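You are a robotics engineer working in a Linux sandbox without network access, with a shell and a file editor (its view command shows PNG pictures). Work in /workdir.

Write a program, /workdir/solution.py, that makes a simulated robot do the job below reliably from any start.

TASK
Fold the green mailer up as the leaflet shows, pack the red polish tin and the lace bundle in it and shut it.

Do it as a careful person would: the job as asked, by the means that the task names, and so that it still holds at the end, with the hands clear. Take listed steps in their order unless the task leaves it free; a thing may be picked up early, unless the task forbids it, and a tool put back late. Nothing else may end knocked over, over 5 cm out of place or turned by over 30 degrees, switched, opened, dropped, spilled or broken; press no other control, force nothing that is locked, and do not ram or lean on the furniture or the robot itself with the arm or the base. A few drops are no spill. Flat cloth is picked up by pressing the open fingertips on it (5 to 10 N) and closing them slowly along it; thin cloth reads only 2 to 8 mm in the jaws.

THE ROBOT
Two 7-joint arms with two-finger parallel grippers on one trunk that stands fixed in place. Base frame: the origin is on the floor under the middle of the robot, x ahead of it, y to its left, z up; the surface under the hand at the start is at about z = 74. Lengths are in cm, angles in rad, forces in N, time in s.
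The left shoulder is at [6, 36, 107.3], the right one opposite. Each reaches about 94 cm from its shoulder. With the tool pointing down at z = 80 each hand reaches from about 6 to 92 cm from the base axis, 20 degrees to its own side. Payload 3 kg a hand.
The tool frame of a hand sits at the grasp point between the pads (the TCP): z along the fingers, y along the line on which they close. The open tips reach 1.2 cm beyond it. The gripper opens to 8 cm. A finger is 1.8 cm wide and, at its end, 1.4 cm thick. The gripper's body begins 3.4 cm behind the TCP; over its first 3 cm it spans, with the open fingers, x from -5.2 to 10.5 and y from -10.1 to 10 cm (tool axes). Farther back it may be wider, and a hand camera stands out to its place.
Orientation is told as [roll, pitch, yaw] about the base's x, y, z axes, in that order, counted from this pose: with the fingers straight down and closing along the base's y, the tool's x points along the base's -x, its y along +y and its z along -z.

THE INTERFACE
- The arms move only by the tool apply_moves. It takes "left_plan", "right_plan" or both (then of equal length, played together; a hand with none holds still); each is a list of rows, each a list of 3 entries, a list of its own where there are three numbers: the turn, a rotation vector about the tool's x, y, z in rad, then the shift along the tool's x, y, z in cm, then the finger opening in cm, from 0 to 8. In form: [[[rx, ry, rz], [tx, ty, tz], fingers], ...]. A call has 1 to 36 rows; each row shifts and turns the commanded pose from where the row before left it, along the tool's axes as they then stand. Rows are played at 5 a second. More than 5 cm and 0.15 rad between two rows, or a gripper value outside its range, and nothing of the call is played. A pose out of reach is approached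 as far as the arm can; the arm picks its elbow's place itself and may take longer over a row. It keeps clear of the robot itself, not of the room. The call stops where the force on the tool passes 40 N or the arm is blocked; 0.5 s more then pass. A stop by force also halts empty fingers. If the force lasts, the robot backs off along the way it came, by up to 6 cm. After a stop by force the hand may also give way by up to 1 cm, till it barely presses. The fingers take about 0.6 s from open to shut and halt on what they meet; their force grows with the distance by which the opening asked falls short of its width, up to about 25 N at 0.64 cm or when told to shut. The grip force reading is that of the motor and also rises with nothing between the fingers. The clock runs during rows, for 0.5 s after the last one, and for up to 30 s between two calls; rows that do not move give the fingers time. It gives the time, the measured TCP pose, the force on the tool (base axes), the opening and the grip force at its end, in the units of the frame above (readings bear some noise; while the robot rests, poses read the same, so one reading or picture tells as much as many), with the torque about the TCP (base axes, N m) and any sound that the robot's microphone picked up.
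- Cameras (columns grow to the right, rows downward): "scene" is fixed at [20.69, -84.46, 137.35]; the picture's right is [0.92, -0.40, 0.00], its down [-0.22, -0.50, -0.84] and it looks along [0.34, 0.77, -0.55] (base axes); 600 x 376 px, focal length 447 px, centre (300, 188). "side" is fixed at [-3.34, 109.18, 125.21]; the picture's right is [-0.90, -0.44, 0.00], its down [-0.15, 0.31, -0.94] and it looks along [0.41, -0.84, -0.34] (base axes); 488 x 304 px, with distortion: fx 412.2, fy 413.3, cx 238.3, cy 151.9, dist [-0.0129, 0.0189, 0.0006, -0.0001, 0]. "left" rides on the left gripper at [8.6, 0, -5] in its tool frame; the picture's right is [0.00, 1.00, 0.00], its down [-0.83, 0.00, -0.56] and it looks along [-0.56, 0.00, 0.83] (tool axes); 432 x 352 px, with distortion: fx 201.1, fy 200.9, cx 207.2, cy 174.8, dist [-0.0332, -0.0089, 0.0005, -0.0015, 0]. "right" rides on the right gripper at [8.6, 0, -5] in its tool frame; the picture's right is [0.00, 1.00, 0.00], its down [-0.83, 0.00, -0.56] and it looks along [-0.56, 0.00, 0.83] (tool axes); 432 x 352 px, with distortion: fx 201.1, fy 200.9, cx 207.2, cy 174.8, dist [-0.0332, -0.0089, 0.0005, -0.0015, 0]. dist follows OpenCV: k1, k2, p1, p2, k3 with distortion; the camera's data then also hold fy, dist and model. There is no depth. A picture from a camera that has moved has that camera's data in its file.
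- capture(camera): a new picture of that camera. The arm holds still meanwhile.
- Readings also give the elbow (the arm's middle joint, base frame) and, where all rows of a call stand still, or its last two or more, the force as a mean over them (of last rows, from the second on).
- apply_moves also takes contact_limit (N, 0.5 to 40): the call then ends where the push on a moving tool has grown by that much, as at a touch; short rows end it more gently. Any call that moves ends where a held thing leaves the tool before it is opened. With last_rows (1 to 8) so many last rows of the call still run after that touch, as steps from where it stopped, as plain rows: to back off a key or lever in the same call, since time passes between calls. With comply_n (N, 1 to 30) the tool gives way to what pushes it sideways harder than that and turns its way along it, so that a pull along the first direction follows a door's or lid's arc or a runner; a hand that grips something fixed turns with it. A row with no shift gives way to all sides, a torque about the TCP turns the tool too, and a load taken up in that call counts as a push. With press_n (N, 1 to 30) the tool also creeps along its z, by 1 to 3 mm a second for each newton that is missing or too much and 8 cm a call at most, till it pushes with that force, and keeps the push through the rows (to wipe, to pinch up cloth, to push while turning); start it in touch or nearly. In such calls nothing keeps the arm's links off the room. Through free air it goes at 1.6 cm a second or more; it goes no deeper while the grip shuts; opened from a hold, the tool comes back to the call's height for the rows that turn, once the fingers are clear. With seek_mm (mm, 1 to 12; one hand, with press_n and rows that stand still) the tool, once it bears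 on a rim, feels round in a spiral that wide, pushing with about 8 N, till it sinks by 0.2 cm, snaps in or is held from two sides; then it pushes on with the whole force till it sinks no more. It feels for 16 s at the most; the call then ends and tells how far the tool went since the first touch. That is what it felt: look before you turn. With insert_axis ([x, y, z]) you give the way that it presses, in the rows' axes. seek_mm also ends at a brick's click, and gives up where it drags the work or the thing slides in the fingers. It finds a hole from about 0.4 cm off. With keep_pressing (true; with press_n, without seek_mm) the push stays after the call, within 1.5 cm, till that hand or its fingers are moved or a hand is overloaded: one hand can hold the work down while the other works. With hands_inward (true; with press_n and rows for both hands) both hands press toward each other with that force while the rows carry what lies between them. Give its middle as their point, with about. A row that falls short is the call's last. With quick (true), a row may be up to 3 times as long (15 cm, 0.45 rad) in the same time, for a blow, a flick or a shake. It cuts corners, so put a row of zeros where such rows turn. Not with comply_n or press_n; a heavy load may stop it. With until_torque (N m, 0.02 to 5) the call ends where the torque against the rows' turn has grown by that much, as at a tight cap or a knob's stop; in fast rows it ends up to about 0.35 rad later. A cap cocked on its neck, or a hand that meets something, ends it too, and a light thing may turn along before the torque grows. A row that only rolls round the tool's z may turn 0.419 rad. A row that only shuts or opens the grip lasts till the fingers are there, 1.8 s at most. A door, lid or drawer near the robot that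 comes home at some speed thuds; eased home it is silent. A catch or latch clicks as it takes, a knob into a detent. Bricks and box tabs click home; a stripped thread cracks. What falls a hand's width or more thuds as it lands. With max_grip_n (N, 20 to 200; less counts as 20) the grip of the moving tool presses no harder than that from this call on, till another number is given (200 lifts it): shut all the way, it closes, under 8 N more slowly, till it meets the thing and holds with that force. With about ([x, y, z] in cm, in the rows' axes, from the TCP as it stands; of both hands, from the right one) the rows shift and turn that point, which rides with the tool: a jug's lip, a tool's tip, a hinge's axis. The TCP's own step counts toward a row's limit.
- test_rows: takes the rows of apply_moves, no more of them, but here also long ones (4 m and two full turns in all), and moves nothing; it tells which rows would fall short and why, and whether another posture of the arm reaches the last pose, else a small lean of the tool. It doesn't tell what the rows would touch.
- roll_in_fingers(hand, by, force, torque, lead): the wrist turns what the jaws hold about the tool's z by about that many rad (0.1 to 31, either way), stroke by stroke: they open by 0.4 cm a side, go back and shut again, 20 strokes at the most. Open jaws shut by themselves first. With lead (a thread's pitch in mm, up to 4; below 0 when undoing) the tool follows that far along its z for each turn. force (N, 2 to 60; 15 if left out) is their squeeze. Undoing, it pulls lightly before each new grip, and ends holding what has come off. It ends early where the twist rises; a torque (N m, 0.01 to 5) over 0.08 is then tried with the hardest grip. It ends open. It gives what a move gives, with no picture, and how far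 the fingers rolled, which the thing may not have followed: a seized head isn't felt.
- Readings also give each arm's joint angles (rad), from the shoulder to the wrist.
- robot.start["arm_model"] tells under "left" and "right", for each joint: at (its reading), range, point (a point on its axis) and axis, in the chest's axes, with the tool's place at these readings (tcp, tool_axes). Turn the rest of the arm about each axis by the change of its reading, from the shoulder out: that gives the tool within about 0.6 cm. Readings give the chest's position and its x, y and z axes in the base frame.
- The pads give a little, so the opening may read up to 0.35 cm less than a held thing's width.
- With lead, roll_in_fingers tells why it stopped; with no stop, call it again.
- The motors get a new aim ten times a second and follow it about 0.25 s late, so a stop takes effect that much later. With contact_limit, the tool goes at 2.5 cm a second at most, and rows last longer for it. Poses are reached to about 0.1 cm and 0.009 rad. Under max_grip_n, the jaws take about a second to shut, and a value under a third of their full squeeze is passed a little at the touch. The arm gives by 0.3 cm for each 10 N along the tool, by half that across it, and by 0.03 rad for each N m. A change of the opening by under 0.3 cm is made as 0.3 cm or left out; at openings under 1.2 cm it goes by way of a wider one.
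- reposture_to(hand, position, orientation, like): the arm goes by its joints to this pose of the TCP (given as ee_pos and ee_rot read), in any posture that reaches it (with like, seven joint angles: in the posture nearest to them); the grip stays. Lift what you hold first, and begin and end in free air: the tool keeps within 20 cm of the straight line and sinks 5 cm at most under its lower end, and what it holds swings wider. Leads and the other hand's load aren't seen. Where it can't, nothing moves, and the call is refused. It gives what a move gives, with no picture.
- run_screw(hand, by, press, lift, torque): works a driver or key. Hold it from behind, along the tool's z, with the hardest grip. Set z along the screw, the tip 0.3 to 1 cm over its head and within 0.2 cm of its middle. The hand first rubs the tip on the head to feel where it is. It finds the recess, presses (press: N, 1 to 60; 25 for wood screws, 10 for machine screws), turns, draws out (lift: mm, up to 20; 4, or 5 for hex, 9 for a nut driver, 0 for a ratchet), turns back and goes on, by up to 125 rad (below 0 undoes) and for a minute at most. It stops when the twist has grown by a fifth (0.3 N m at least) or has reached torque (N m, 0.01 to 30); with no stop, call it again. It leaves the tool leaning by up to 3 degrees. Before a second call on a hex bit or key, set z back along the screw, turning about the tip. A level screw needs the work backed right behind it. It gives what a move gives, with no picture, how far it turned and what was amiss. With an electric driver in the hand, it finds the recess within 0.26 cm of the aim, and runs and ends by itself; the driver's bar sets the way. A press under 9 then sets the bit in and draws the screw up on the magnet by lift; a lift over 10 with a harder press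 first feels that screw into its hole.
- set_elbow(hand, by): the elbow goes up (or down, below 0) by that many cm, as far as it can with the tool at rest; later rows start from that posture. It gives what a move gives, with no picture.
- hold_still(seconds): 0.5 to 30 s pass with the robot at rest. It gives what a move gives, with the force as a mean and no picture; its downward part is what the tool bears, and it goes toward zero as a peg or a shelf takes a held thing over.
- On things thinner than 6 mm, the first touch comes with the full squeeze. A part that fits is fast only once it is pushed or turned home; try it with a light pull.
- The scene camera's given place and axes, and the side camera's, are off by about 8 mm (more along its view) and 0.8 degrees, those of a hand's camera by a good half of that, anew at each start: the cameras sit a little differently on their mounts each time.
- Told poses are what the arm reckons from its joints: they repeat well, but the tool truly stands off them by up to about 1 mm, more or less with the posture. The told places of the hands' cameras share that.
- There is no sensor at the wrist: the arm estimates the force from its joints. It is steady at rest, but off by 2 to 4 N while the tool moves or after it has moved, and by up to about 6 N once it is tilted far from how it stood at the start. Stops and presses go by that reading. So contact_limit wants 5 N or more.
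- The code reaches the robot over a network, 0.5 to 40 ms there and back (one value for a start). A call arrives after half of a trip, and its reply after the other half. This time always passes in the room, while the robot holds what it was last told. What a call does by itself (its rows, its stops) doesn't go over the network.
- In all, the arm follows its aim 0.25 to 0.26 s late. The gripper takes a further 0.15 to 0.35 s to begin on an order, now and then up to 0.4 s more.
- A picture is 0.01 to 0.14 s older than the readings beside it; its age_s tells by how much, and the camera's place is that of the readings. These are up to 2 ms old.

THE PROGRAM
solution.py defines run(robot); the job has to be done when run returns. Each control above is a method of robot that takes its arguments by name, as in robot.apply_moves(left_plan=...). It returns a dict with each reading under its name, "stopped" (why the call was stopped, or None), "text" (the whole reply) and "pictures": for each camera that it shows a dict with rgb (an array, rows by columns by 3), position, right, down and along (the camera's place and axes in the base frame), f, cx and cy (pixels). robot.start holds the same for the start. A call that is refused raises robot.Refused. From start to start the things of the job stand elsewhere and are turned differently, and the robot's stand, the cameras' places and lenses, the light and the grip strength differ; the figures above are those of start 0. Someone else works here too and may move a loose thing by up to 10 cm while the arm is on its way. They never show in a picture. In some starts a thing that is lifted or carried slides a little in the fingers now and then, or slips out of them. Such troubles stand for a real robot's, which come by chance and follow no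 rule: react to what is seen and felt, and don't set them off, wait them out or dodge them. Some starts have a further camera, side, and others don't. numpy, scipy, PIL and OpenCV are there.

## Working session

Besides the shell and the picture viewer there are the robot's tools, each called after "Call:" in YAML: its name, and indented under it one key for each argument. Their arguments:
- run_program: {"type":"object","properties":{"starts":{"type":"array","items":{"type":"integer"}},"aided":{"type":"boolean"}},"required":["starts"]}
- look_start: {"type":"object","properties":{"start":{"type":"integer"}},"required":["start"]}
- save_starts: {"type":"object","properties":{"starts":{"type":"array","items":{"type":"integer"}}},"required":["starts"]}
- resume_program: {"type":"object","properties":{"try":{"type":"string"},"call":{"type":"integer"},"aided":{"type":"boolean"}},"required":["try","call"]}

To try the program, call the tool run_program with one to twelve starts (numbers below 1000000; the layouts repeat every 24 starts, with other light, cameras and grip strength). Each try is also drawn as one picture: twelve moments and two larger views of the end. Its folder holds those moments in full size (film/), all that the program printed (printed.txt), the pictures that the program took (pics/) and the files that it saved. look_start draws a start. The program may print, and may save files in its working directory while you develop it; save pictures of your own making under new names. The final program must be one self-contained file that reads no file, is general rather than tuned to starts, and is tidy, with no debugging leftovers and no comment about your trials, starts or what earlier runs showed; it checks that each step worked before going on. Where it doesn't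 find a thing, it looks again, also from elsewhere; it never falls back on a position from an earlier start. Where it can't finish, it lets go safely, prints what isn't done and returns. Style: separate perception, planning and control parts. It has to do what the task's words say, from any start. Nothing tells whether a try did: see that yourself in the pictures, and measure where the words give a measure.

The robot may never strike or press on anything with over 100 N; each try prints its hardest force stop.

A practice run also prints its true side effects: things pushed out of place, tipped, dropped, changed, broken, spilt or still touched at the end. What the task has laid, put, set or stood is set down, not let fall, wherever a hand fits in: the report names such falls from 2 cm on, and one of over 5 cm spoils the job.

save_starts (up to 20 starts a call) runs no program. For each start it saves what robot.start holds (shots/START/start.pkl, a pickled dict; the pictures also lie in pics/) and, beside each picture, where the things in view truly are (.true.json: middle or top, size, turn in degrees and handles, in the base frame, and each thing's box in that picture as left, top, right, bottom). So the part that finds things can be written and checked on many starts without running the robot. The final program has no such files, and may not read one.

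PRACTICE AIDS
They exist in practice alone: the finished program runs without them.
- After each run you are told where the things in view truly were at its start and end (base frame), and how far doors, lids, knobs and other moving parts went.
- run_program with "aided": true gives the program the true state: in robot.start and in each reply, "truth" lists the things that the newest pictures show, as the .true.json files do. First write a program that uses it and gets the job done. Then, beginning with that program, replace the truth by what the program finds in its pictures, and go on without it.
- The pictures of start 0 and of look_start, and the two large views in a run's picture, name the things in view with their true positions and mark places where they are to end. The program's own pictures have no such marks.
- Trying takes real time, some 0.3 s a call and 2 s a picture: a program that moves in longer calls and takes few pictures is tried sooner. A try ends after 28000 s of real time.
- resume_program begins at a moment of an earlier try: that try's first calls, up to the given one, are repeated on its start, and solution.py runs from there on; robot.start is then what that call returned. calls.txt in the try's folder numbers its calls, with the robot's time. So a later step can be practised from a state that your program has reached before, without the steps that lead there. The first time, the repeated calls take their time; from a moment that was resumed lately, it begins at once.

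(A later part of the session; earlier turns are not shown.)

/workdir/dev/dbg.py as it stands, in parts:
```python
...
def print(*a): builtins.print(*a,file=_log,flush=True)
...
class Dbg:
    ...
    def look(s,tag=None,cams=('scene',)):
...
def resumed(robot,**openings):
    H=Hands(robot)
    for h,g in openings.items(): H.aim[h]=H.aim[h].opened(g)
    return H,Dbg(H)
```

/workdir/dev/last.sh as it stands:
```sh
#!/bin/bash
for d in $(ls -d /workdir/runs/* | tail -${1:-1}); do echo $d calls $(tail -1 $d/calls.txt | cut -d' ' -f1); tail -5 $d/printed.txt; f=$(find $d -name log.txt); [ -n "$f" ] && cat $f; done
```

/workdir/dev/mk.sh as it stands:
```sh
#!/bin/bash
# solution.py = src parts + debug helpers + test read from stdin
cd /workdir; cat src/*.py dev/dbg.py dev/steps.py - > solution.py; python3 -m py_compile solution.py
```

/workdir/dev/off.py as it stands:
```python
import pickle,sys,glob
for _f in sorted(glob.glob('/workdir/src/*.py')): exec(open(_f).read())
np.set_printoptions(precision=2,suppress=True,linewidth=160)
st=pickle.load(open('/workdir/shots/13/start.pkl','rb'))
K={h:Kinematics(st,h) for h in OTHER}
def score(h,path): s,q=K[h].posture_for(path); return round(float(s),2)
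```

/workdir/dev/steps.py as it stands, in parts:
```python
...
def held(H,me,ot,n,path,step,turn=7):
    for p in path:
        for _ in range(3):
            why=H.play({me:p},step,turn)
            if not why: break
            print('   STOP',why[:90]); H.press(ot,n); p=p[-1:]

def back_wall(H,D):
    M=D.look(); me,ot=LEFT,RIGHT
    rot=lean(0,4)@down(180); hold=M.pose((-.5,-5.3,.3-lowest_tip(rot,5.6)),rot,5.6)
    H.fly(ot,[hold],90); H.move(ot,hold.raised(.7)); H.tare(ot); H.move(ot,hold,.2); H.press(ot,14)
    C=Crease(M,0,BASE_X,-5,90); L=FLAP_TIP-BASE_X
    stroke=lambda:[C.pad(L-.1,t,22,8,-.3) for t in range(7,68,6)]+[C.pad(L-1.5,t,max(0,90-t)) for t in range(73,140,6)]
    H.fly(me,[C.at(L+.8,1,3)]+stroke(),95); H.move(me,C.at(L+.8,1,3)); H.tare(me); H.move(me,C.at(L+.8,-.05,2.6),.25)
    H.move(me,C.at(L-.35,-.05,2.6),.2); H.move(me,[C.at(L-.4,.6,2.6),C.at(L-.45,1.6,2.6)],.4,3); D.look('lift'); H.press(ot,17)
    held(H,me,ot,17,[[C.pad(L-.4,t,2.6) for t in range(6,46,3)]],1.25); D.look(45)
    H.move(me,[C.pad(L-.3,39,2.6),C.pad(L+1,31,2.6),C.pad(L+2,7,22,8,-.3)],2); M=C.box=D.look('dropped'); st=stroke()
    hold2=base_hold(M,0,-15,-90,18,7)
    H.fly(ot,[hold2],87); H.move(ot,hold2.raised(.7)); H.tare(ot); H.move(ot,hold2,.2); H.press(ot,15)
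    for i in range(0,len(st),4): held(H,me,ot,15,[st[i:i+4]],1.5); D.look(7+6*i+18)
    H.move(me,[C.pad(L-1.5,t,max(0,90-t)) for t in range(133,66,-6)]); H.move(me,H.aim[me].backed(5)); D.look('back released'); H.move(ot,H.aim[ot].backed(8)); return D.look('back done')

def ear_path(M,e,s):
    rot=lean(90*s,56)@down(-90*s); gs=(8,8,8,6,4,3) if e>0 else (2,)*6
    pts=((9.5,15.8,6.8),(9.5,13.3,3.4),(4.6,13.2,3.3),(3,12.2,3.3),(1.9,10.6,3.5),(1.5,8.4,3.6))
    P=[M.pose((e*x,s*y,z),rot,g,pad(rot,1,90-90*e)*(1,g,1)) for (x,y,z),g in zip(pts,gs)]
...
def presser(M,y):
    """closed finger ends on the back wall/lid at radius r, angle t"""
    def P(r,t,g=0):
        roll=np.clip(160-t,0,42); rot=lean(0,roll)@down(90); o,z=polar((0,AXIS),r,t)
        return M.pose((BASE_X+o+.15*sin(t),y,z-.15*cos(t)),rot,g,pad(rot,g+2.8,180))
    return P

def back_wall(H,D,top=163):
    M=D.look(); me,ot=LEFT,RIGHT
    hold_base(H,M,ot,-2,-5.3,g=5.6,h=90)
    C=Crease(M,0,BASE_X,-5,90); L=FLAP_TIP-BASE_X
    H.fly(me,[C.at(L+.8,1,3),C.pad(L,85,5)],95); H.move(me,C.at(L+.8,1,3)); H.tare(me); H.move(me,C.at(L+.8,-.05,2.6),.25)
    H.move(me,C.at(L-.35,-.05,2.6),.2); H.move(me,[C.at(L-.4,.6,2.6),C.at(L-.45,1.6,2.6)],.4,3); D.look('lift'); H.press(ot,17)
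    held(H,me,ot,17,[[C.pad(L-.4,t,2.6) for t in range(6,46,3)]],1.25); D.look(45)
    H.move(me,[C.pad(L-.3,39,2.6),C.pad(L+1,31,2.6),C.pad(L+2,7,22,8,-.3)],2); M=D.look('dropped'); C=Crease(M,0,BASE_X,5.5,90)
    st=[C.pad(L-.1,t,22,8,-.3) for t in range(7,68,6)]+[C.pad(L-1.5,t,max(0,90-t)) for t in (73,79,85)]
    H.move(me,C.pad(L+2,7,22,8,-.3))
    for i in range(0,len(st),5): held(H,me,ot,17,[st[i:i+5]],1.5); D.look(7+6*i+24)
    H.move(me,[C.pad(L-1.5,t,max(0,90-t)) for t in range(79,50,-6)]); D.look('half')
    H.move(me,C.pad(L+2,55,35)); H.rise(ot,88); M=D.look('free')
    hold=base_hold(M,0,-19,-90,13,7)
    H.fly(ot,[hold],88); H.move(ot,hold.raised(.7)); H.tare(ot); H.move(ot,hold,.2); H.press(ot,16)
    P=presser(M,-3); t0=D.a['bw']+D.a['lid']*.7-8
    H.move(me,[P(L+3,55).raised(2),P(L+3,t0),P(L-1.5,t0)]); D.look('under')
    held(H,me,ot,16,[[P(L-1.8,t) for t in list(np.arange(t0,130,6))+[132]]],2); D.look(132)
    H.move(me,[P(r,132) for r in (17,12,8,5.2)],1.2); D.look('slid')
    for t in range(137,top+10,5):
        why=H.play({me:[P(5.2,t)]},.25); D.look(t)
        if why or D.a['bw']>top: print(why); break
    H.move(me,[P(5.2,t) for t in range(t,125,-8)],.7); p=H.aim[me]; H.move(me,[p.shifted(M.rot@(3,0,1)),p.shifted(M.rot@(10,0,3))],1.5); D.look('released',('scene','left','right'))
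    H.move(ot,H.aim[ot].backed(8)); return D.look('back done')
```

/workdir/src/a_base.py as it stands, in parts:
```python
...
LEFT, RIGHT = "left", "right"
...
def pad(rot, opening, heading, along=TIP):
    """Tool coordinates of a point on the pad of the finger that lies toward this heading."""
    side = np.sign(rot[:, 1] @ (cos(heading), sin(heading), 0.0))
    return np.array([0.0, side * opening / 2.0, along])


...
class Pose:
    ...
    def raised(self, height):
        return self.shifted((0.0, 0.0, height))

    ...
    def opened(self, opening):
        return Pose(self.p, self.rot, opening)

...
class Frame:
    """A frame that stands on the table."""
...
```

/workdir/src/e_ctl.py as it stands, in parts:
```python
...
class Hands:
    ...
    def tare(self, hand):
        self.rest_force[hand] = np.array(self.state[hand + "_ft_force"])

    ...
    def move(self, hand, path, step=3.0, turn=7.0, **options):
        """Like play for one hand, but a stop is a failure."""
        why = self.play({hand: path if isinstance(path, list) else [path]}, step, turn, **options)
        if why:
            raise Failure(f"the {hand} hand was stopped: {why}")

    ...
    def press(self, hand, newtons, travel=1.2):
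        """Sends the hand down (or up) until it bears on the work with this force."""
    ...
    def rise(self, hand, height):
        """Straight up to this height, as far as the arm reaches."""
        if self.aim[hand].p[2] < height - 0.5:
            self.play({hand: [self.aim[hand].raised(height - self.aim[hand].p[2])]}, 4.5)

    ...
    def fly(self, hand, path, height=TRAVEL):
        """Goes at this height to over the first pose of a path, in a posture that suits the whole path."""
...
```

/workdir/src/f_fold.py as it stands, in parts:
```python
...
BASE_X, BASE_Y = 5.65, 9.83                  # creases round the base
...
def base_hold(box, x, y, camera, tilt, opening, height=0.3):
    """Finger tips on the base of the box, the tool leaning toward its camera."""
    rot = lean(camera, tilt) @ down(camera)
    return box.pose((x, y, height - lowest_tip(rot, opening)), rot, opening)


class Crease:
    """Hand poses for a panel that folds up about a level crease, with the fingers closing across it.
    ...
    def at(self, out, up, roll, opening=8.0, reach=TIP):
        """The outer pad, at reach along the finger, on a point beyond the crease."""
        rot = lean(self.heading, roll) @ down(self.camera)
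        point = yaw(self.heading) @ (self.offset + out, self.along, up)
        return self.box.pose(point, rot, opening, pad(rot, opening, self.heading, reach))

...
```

```bash
cd /workdir; python3 - <<'E'
s=open('dev/steps.py').read()
a=s.index("M=D.look('dropped'); C=Crease(M,0,BASE_X,5.5,90)"); b=s.index("    held(H,me,ot,16,[[P(L-1.8,t)")
s=s[:a]+"""M=C.box=D.look('dropped')
    st=[C.pad(L-.1,t,22,8,-.3) for t in range(7,68,6)]+[C.pad(L-1.5,t,max(0,90-t)) for t in range(73,122,6)]
    hold=base_hold(M,0,-18.6,-90,15,7)
    H.fly(ot,[hold],88); H.move(ot,hold.raised(.7)); H.tare(ot); H.move(ot,hold,.2); H.press(ot,16)
    for i in range(0,len(st),5): held(H,me,ot,16,[st[i:i+5]],1.5); D.look(7+6*i+24)
    H.move(me,[C.pad(L-1.5,t,max(0,90-t)) for t in range(115,62,-6)]+[C.pad(L+1.5,66,25),C.pad(L+1.5,66,25).opened(0)]); M=D.look('free')
    P=presser(M,-3); t0=D.a['bw']+D.a['lid']*.7-8
    H.move(me,[P(L+2,t0),P(L-1.5,t0)]); D.look('under')
"""+s[b:]
open('dev/steps.py','w').write(s)
E
dev/mk.sh <<'E'
@guarded
def run(robot):
    H,D=resumed(robot); H.rise(LEFT,95); H.rise(RIGHT,95); back_wall(H,D)
E
```

```text
(no output)
```

Call:
resume_program:
  try: "030_start13"
  call: 50
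  aided: true

```text
start 13: the program ran to its end; ended at 130 s after 40 calls; force stops 0; side effects: wm box right inner is still touched; picture: runs/044_start13/film.png
truly, at the start (base frame, cm): green mailer middle [51.3, 9.3, 74.1], turned -83.0 degrees; red polish tin middle [58.0, 37.8, 75.0], turned -47.0 degrees; green mailer inside top [51.7, 9.4, 74.3], turned -83.0 degrees; lace bundle middle [46.5, -24.9, 74.8], turned -71.0 degrees; green mailer right back ear middle [61.3, -1.5, 74.1], turned to 0.0 degrees (shut 90.0, open 0.0); green mailer right inner wall middle [53.7, -10.4, 74.1], turned to 0.0 degrees (shut 90.0, open 0.0); green mailer right wall top middle [53.3, -7.0, 74.1], turned to 0.0 degrees (shut 90.0, open 0.0); green mailer right lid wing middle [70.0, 0.5, 74.1], turned to 0.0 degrees (shut 90.0, open 0.0); green mailer right outer wall middle [52.8, -3.6, 74.1], turned to -0.0 degrees (shut 90.0, open 0.0); green mailer left inner wall middle [48.8, 29.1, 74.1], turned to 0.0 degrees (shut 90.0, open 0.0); green mailer left wall top middle [49.2, 25.7, 74.1], turned to 0.0 degrees (shut 90.0, open 0.0); green mailer left back ear middle [58.4, 22.3, 74.1], turned to 0.0 degrees (shut 90.0, open 0.0); green mailer left outer wall middle [49.7, 22.2, 74.1], turned to -0.0 degrees (shut 90.0, open 0.0); leaflet middle [84.8, -32.5, 87.3], turned -77.0 degrees; green mailer left lid wing middle [67.3, 22.4, 74.1], turned to 0.0 degrees (shut 90.0, open 0.0); green mailer right front ear middle [44.1, -3.6, 74.1], turned to -0.0 degrees (shut 90.0, open 0.0)
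truly, at the end (base frame, cm): green mailer middle [44.9, 10.6, 74.2], turned -90.0 degrees; red polish tin middle [58.0, 37.8, 75.0], turned -47.0 degrees; green mailer inside top [45.3, 10.6, 74.3], turned -90.0 degrees; lace bundle middle [46.5, -24.9, 74.8], turned -71.0 degrees; green mailer right inner wall middle [45.0, -9.3, 74.1], turned to 0.2 degrees (shut 90.0, open 0.0); green mailer right wall top middle [45.0, -5.8, 74.1], turned to -0.2 degrees (shut 90.0, open 0.0); green mailer tuck flap middle [62.8, 10.7, 90.0], turned to 1.4 degrees (shut 90.0, open 0.0); green mailer right outer wall middle [45.0, -2.4, 74.2], turned to 0.0 degrees (shut 90.0, open 0.0); green mailer right front ear middle [37.9, -1.4, 76.8], turned to 0.1 degrees (shut 90.0, open 0.0); green mailer right back ear middle [52.7, -1.3, 76.4], turned to 1.2 degrees (shut 90.0, open 0.0); green mailer lid middle [58.1, 10.7, 83.2], turned to 9.0 degrees (shut 90.0, open 0.0); green mailer right lid wing middle [58.2, -0.3, 83.2], turned to 1.1 degrees (shut 90.0, open 0.0); green mailer left lid wing middle [58.1, 21.7, 83.2], turned to 0.1 degrees (shut 90.0, open 0.0); green mailer front wall middle [37.7, 10.6, 76.9], turned to 60.5 degrees (shut 90.0, open 0.0); green mailer back wall middle [52.8, 10.7, 76.4], turned to 45.9 degrees (shut 90.0, open 0.0); green mailer left back ear middle [52.6, 22.7, 76.3], turned to -0.3 degrees (shut 90.0, open 0.0)
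truly, parts that move: green mailer right back ear turns from 90 (shut) to 0 (open) degrees: 0 at the start, 0 to 1.2 on the way, 1.2 at the end; green mailer right inner wall turns from 90 (shut) to 0 (open) degrees: 0 at the start, 0 to 0.9 on the way, 0.2 at the end; green mailer right wall top turns from 90 (shut) to 0 (open) degrees: 0 at the start, -0.2 to 0.6 on the way, -0.2 at the end; green mailer right lid wing turns from 90 (shut) to 0 (open) degrees: 0 at the start, 0 to 1.2 on the way, 1.1 at the end; green mailer right outer wall turns from 90 (shut) to 0 (open) degrees: -0 at the start, -1.4 to -0 on the way, 0 at the end; green mailer left inner wall turns from 90 (shut) to 0 (open) degrees: 0 at the start, 0 to 13.4 on the way, 13.4 at the end; green mailer left wall top turns from 90 (shut) to 0 (open) degrees: 0 at the start, 0 to 10.4 on the way, 10.4 at the end; green mailer left back ear turns from 90 (shut) to 0 (open) degrees: 0 at the start, -0.3 to 0.2 on the way, -0.3 at the end
```

```bash
cd /workdir; dev/last.sh
```

```text
/workdir/runs/044_start13 calls 90
   fly left 0.67 0.42 [-0.35 -0.36  0.2   2.41  0.07  1.14 -1.77]
lift | bw=2 fw=61 lid=2 | 45.0 10.7 z74.1 yaw0 tilt0 | L[ 6  3 -1]/7.99 R[-2  1 13]/5.58 t94
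45 | bw=6 fw=61 lid=7 low=2 | 45.0 10.6 z74.1 yaw0 tilt0 | L[ 1  2 -2]/7.99 R[ 0  2 14]/5.58 t98
dropped | bw=4 fw=61 lid=5 low=2 | 45.0 10.6 z74.1 yaw0 tilt0 | L[ 2  3 -1]/7.99 R[ 0  1 14]/5.58 t101
   fly right 0.51 0.35 [-1.64  1.24  2.05  2.37 -0.82  1.45 -0.75]
31 | bw=18 fw=61 lid=18 tf=2 | 45.0 10.6 z74.2 yaw0 tilt0 | L[ 1  3 -2]/7.99 R[-1 -2 15]/6.98 t117
61 | bw=43 fw=61 lid=23 tf=4 | 44.9 10.6 z74.4 yaw0 tilt0 | L[ 2  2 -3]/7.99 R[-1 -2 14]/6.98 t120
91 | bw=75 fw=61 lid=22 tf=4 | 44.9 10.6 z74.2 yaw0 tilt0 | L[3 3 0]/7.99 R[ 0 -2 14]/6.98 t122
121 | bw=106 fw=61 lid=21 tf=4 | 44.9 10.6 z74.2 yaw0 tilt0 | L[3 2 1]/7.99 R[-1 -2 15]/6.98 t124
free | bw=46 fw=61 lid=9 | 44.9 10.6 z74.2 yaw0 tilt0 | L[1 3 0]/0.00 R[-1 -2 15]/6.98 t128
Traceback (most recent call last):
  File "solution.py", line 426, in run
    try: f(robot)
         ~^^^^^^^
  File "solution.py", line 580, in run
    H,D=resumed(robot); H.rise(LEFT,95); H.rise(RIGHT,95); back_wall(H,D)
                                                           ~~~~~~~~~^^^^^
  File "solution.py", line 570, in back_wall
    H.move(me,[P(L+2,t0),P(L-1.5,t0)]); D.look('under')
    ~~~~~~^^^^^^^^^^^^^^^^^^^^^^^^^^^^
  File "solution.py", line 285, in move
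    raise Failure(f"the {hand} hand was stopped: {why}")
<run_path>.Failure: the left hand was stopped: left hand out of reach, approached as far as the arm can
```

```bash
cd /workdir
cat > tmp/t.py <<'E'
exec(open('/workdir/dev/sd.py').read()); exec(open('/workdir/dev/steps.py').read())
L=22.85
for x0,y0,w in ((44,10,0),(44,0,0),(48,0,0),(48,10,0),(52,0,0),(52,0,-20),(52,8,-20),(52,8,20),(52,-4,0)):
    M=Frame((x0,y0,74),w); print(x0,y0,w,[(r,score(RIGHT,[Crease(M,0,BASE_X,a,-90).at(L+1,.8,r)])) for a in (5,-3) for r in (22,28,35)])
E
python3 tmp/t.py
```

```text
44 10 0 [(22, -0.27), (28, -0.34), (35, -0.42), (22, -0.15), (28, -0.21), (35, -0.29)]
44 0 0 [(22, -0.1), (28, -0.18), (35, -0.26), (22, 0.44), (28, -0.06), (35, -0.15)]
48 0 0 [(22, -0.22), (28, -0.29), (35, -0.37), (22, -0.12), (28, -0.18), (35, -0.27)]
48 10 0 [(22, -0.38), (28, -0.45), (35, -0.53), (22, -0.25), (28, -0.32), (35, -0.4)]
52 0 0 [(22, -0.33), (28, -0.4), (35, -0.49), (22, -0.22), (28, -0.3), (35, -0.39)]
52 0 -20 [(22, -0.18), (28, -0.23), (35, -0.3), (22, 0.24), (28, -0.08), (35, -0.16)]
52 8 -20 [(22, -0.26), (28, -0.32), (35, -0.39), (22, -0.09), (28, -0.15), (35, -0.22)]
52 8 20 [(22, -0.56), (28, -0.64), (35, -0.73), (22, -0.49), (28, -0.57), (35, -0.67)]
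52 -4 0 [(22, -0.27), (28, -0.35), (35, -0.44), (22, -0.18), (28, -0.25), (35, -0.34)]
```

```bash
cd /workdir; cat dev/lay.py dev/top.py dev/vis.py; ls tmp; python3 dev/lay.py
```

```text
import json,glob
for s in range(24):
    T={}
    for f in glob.glob(f'shots/{s}/pics/*.true.json'):
        d=json.load(open(f)); d=d if isinstance(d,list) else d.get('things',d)
        for t in d: T[t['name']]=t
    m=T['green mailer']; 
    o=[(k,t.get('centre'),t.get('size'),t.get('yaw')) for k,t in T.items() if 'mailer' not in k and 'tin' not in k and 'lace' not in k]
    print(s,m['centre'][:2],round((m['yaw']+90+180)%360-180),'tin',T.get('red polish tin',{}).get('centre',[0,0])[:2],'lace',T.get('lace bundle',{}).get('centre',[0,0])[:2],T.get('lace bundle',{}).get('yaw'),o)
import sys; sys.path.insert(0,'dev')
from vis import *
ims=[]
for s in range(24):
    acc=None
    c=load(glob.glob(f'shots/{s}/pics/*scene.png')[0])
    im=ortho(c,(0,0),90,(-70,70),(-115,-5),0.5,74.)   # right = +y , up = -x
    im=np.ascontiguousarray(im[::-1,::-1])
    for x in (30,50,70,90): cv2.line(im,(0,int((115-x)*2)),(8,int((115-x)*2)),(255,255,0))
    cv2.circle(im,(int((70-15)*2),int((115-52)*2)),56,(255,0,255),1)
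    cv2.putText(im,str(s),(4,16),0,0.6,(255,0,0),2); ims.append(im)
cv2.imwrite('tmp/a.png',np.vstack([np.hstack(ims[i:i+6]) for i in range(0,24,6)])[...,::-1])
import cv2,numpy as np,json,glob,os,sys
def load(path):
    d=json.load(open(path.replace('.png','.json'))); d['rgb']=cv2.imread(path)[...,::-1].copy()
    for k in ('position','right','down','along'): d[k]=np.array(d[k])
    return d
def project(c,P):
    d=P-c['position']; z=d@c['along']; x=d@c['right']/z; y=d@c['down']/z
    if 'dist' in c:
        k1,k2,p1,p2,k3=c['dist']; r=x*x+y*y; s=1+k1*r+k2*r*r+k3*r**3
        bad=r>2.5
        x,y=x*s+2*p1*x*y+p2*(r+2*x*x),y*s+p1*(r+2*y*y)+2*p2*x*y
        x=np.where(bad,99,x)
    x=np.where(z>0,x,99)
    return np.stack([c['cx']+c['f']*x,c['cy']+c.get('fy',c['f'])*y],-1)
def ortho(c,org,ang,xr,yr,res,z):
    X,Y=np.meshgrid(np.arange(*xr,res),np.arange(yr[1],yr[0],-res))
    a=np.radians(ang); P=np.stack([org[0]+X*np.cos(a)-Y*np.sin(a),org[1]+X*np.sin(a)+Y*np.cos(a),X*0+z],-1)
    uv=project(c,P).astype(np.float32)
    return cv2.remap(c['rgb'],uv[...,0],uv[...,1],cv2.INTER_CUBIC)
a.png
b.png
c.png
t.py
0 [45.2, 10.8] 18 tin [51.6, 37.5] lace [63.2, -5.1] -134.0 []
1 [36.1, 15.2] -11 tin [46.0, 44.6] lace [31.0, -27.7] -114.0 []
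2 [37.9, -9.0] 20 tin [40.4, 20.0] lace [43.0, -40.1] -10.0 [('leaflet', [72.3, -36.6, 87.3], [42.0, 19.3, 26.5], -109.0)]
3 [48.9, 0.7] -15 tin [37.0, 31.4] lace [39.7, -38.5] 166.0 [('leaflet', [76.3, -37.6, 87.3], [42.0, 19.3, 26.5], -89.0)]
4 [58.8, 7.1] 21 tin [69.5, 38.4] lace [57.2, -29.5] -106.0 [('leaflet', [93.4, -29.8, 87.3], [42.0, 19.3, 26.5], -100.0)]
5 [41.1, -2.9] -26 tin [60.8, 14.4] lace [43.9, -31.8] 168.0 []
6 [60.2, 6.4] -17 tin [39.2, 31.8] lace [63.4, -25.1] -164.0 []
7 [51.4, -6.1] -16 tin [32.7, 30.9] lace [31.3, -23.5] -19.0 [('leaflet', [72.3, -48.1, 87.3], [42.0, 19.3, 26.5], -106.0)]
8 [36.2, 13.1] 1 tin [54.9, 34.0] lace [46.4, -27.3] -149.0 [('leaflet', [72.3, -35.2, 87.3], [42.0, 19.3, 26.5], -88.0)]
9 [56.8, -2.3] -71 tin [35.7, 28.0] lace [46.5, -35.4] -51.0 []
10 [41.2, -2.3] 7 tin [48.1, 31.0] lace [47.3, -33.5] 84.0 [('leaflet', [69.8, -42.1, 87.3], [42.0, 19.3, 26.5], -92.0)]
11 [62.7, 10.0] -95 tin [46.9, 38.6] lace [63.5, -34.2] 172.0 [('leaflet', [86.5, -22.2, 87.3], [42.0, 19.3, 26.5], -96.0)]
12 [40.9, -5.8] -33 tin [49.5, 28.5] lace [40.7, -33.5] 159.0 []
13 [51.3, 9.3] 7 tin [58.0, 37.8] lace [46.5, -24.9] -71.0 [('leaflet', [84.8, -32.5, 87.3], [42.0, 19.3, 26.5], -77.0)]
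14 [51.5, 13.9] -18 tin [43.6, 38.0] lace [58.6, -27.9] -2.0 []
15 [60.6, -3.2] 42 tin [54.9, 27.0] lace [55.6, -26.7] -2.0 [('leaflet', [87.8, -40.8, 87.3], [42.0, 19.3, 26.5], -94.0)]
16 [44.8, 4.0] -15 tin [38.6, 31.1] lace [30.0, -27.7] -136.0 [('leaflet', [65.7, -38.3, 87.3], [42.0, 19.3, 26.5], -72.0)]
17 [58.5, 4.9] 66 tin [36.1, 23.4] lace [62.3, -19.7] -25.0 [('leaflet', [80.7, -39.3, 87.3], [42.0, 19.3, 26.5], -86.0)]
18 [43.8, -13.4] -8 tin [66.3, 5.8] lace [37.0, -40.6] 150.0 []
19 [45.0, -11.1] 121 tin [44.2, 27.6] lace [53.5, -33.6] -28.0 [('leaflet', [79.2, -45.0, 87.3], [42.0, 19.3, 26.5], -108.0)]
20 [52.4, -9.2] 119 tin [65.8, 25.8] lace [55.7, -30.8] 176.0 []
21 [55.3, 9.7] 153 tin [62.4, 41.3] lace [36.3, -34.9] 18.0 [('leaflet', [74.1, -35.2, 87.3], [42.0, 19.3, 26.5], -81.0)]
22 [54.4, 1.3] 7 tin [65.2, 25.1] lace [53.3, -37.0] -75.0 []
23 [45.3, 2.1] 115 tin [38.9, 41.0] lace [40.7, -28.3] -73.0 []
```

```bash
cd /workdir && ls -la . src dev && ls runs | tail -20
```

```text
.:
total 80
drwxr-xr-x 10 agent agent  4096 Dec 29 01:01 .
drwxr-xr-x 22 root  root   4096 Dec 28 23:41 ..
drwxr-xr-x  2 agent agent  4096 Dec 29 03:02 __pycache__
drwxr-xr-x  2 agent agent  4096 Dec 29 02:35 dev
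drwxr-xr-x  2 agent agent  4096 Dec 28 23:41 pics
drwxr-xr-x 45 agent agent  4096 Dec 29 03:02 runs
drwxr-xr-x 26 agent agent  4096 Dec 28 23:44 shots
-rw-r--r--  1 agent agent 29051 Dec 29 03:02 solution.py
drwxr-xr-x  2 agent agent  4096 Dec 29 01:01 src
drwxr-xr-x  3 agent agent  4096 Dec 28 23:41 start0
drwxr-xr-x  2 agent agent  4096 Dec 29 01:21 tmp

dev:
total 76
drwxr-xr-x  2 agent agent 4096 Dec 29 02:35 .
drwxr-xr-x 10 agent agent 4096 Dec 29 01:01 ..
-rw-r--r--  1 agent agent 3105 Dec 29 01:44 dbg.py
-rw-r--r--  1 agent agent 4625 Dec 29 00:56 geo.py
-rw-r--r--  1 agent agent 1719 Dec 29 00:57 kin.py
-rwxr-xr-x  1 agent agent  201 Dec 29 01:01 last.sh
-rw-r--r--  1 agent agent  588 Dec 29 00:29 lay.py
-rw-r--r--  1 agent agent 7001 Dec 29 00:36 lib0.py
-rwxr-xr-x  1 agent agent  178 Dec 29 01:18 mk.sh
-rw-r--r--  1 agent agent  813 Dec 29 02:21 mont.py
-rw-r--r--  1 agent agent  323 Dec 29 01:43 off.py
-rw-r--r--  1 agent agent 2037 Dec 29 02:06 sd.py
-rw-r--r--  1 agent agent 9305 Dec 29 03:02 steps.py
-rw-r--r--  1 agent agent  591 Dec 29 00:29 top.py
-rw-r--r--  1 agent agent  939 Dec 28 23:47 vis.py

src:
total 32
drwxr-xr-x  2 agent agent 4096 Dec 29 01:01 .
drwxr-xr-x 10 agent agent 4096 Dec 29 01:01 ..
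-rw-r--r--  1 agent agent 5020 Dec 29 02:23 a_base.py
-rw-r--r--  1 agent agent 3569 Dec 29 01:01 c_arm.py
-rw-r--r--  1 agent agent 5637 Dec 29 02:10 e_ctl.py
-rw-r--r--  1 agent agent 2316 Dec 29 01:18 f_fold.py
025_start13
026_start13
027_start13
028_start13
029_start13
030_start13
031_start13
032_start13
033_start13
034_start13
035_start13
036_start13
037_start13
038_start13
039_start13
040_start13
041_start13
042_start13
043_start13
044_start13
```

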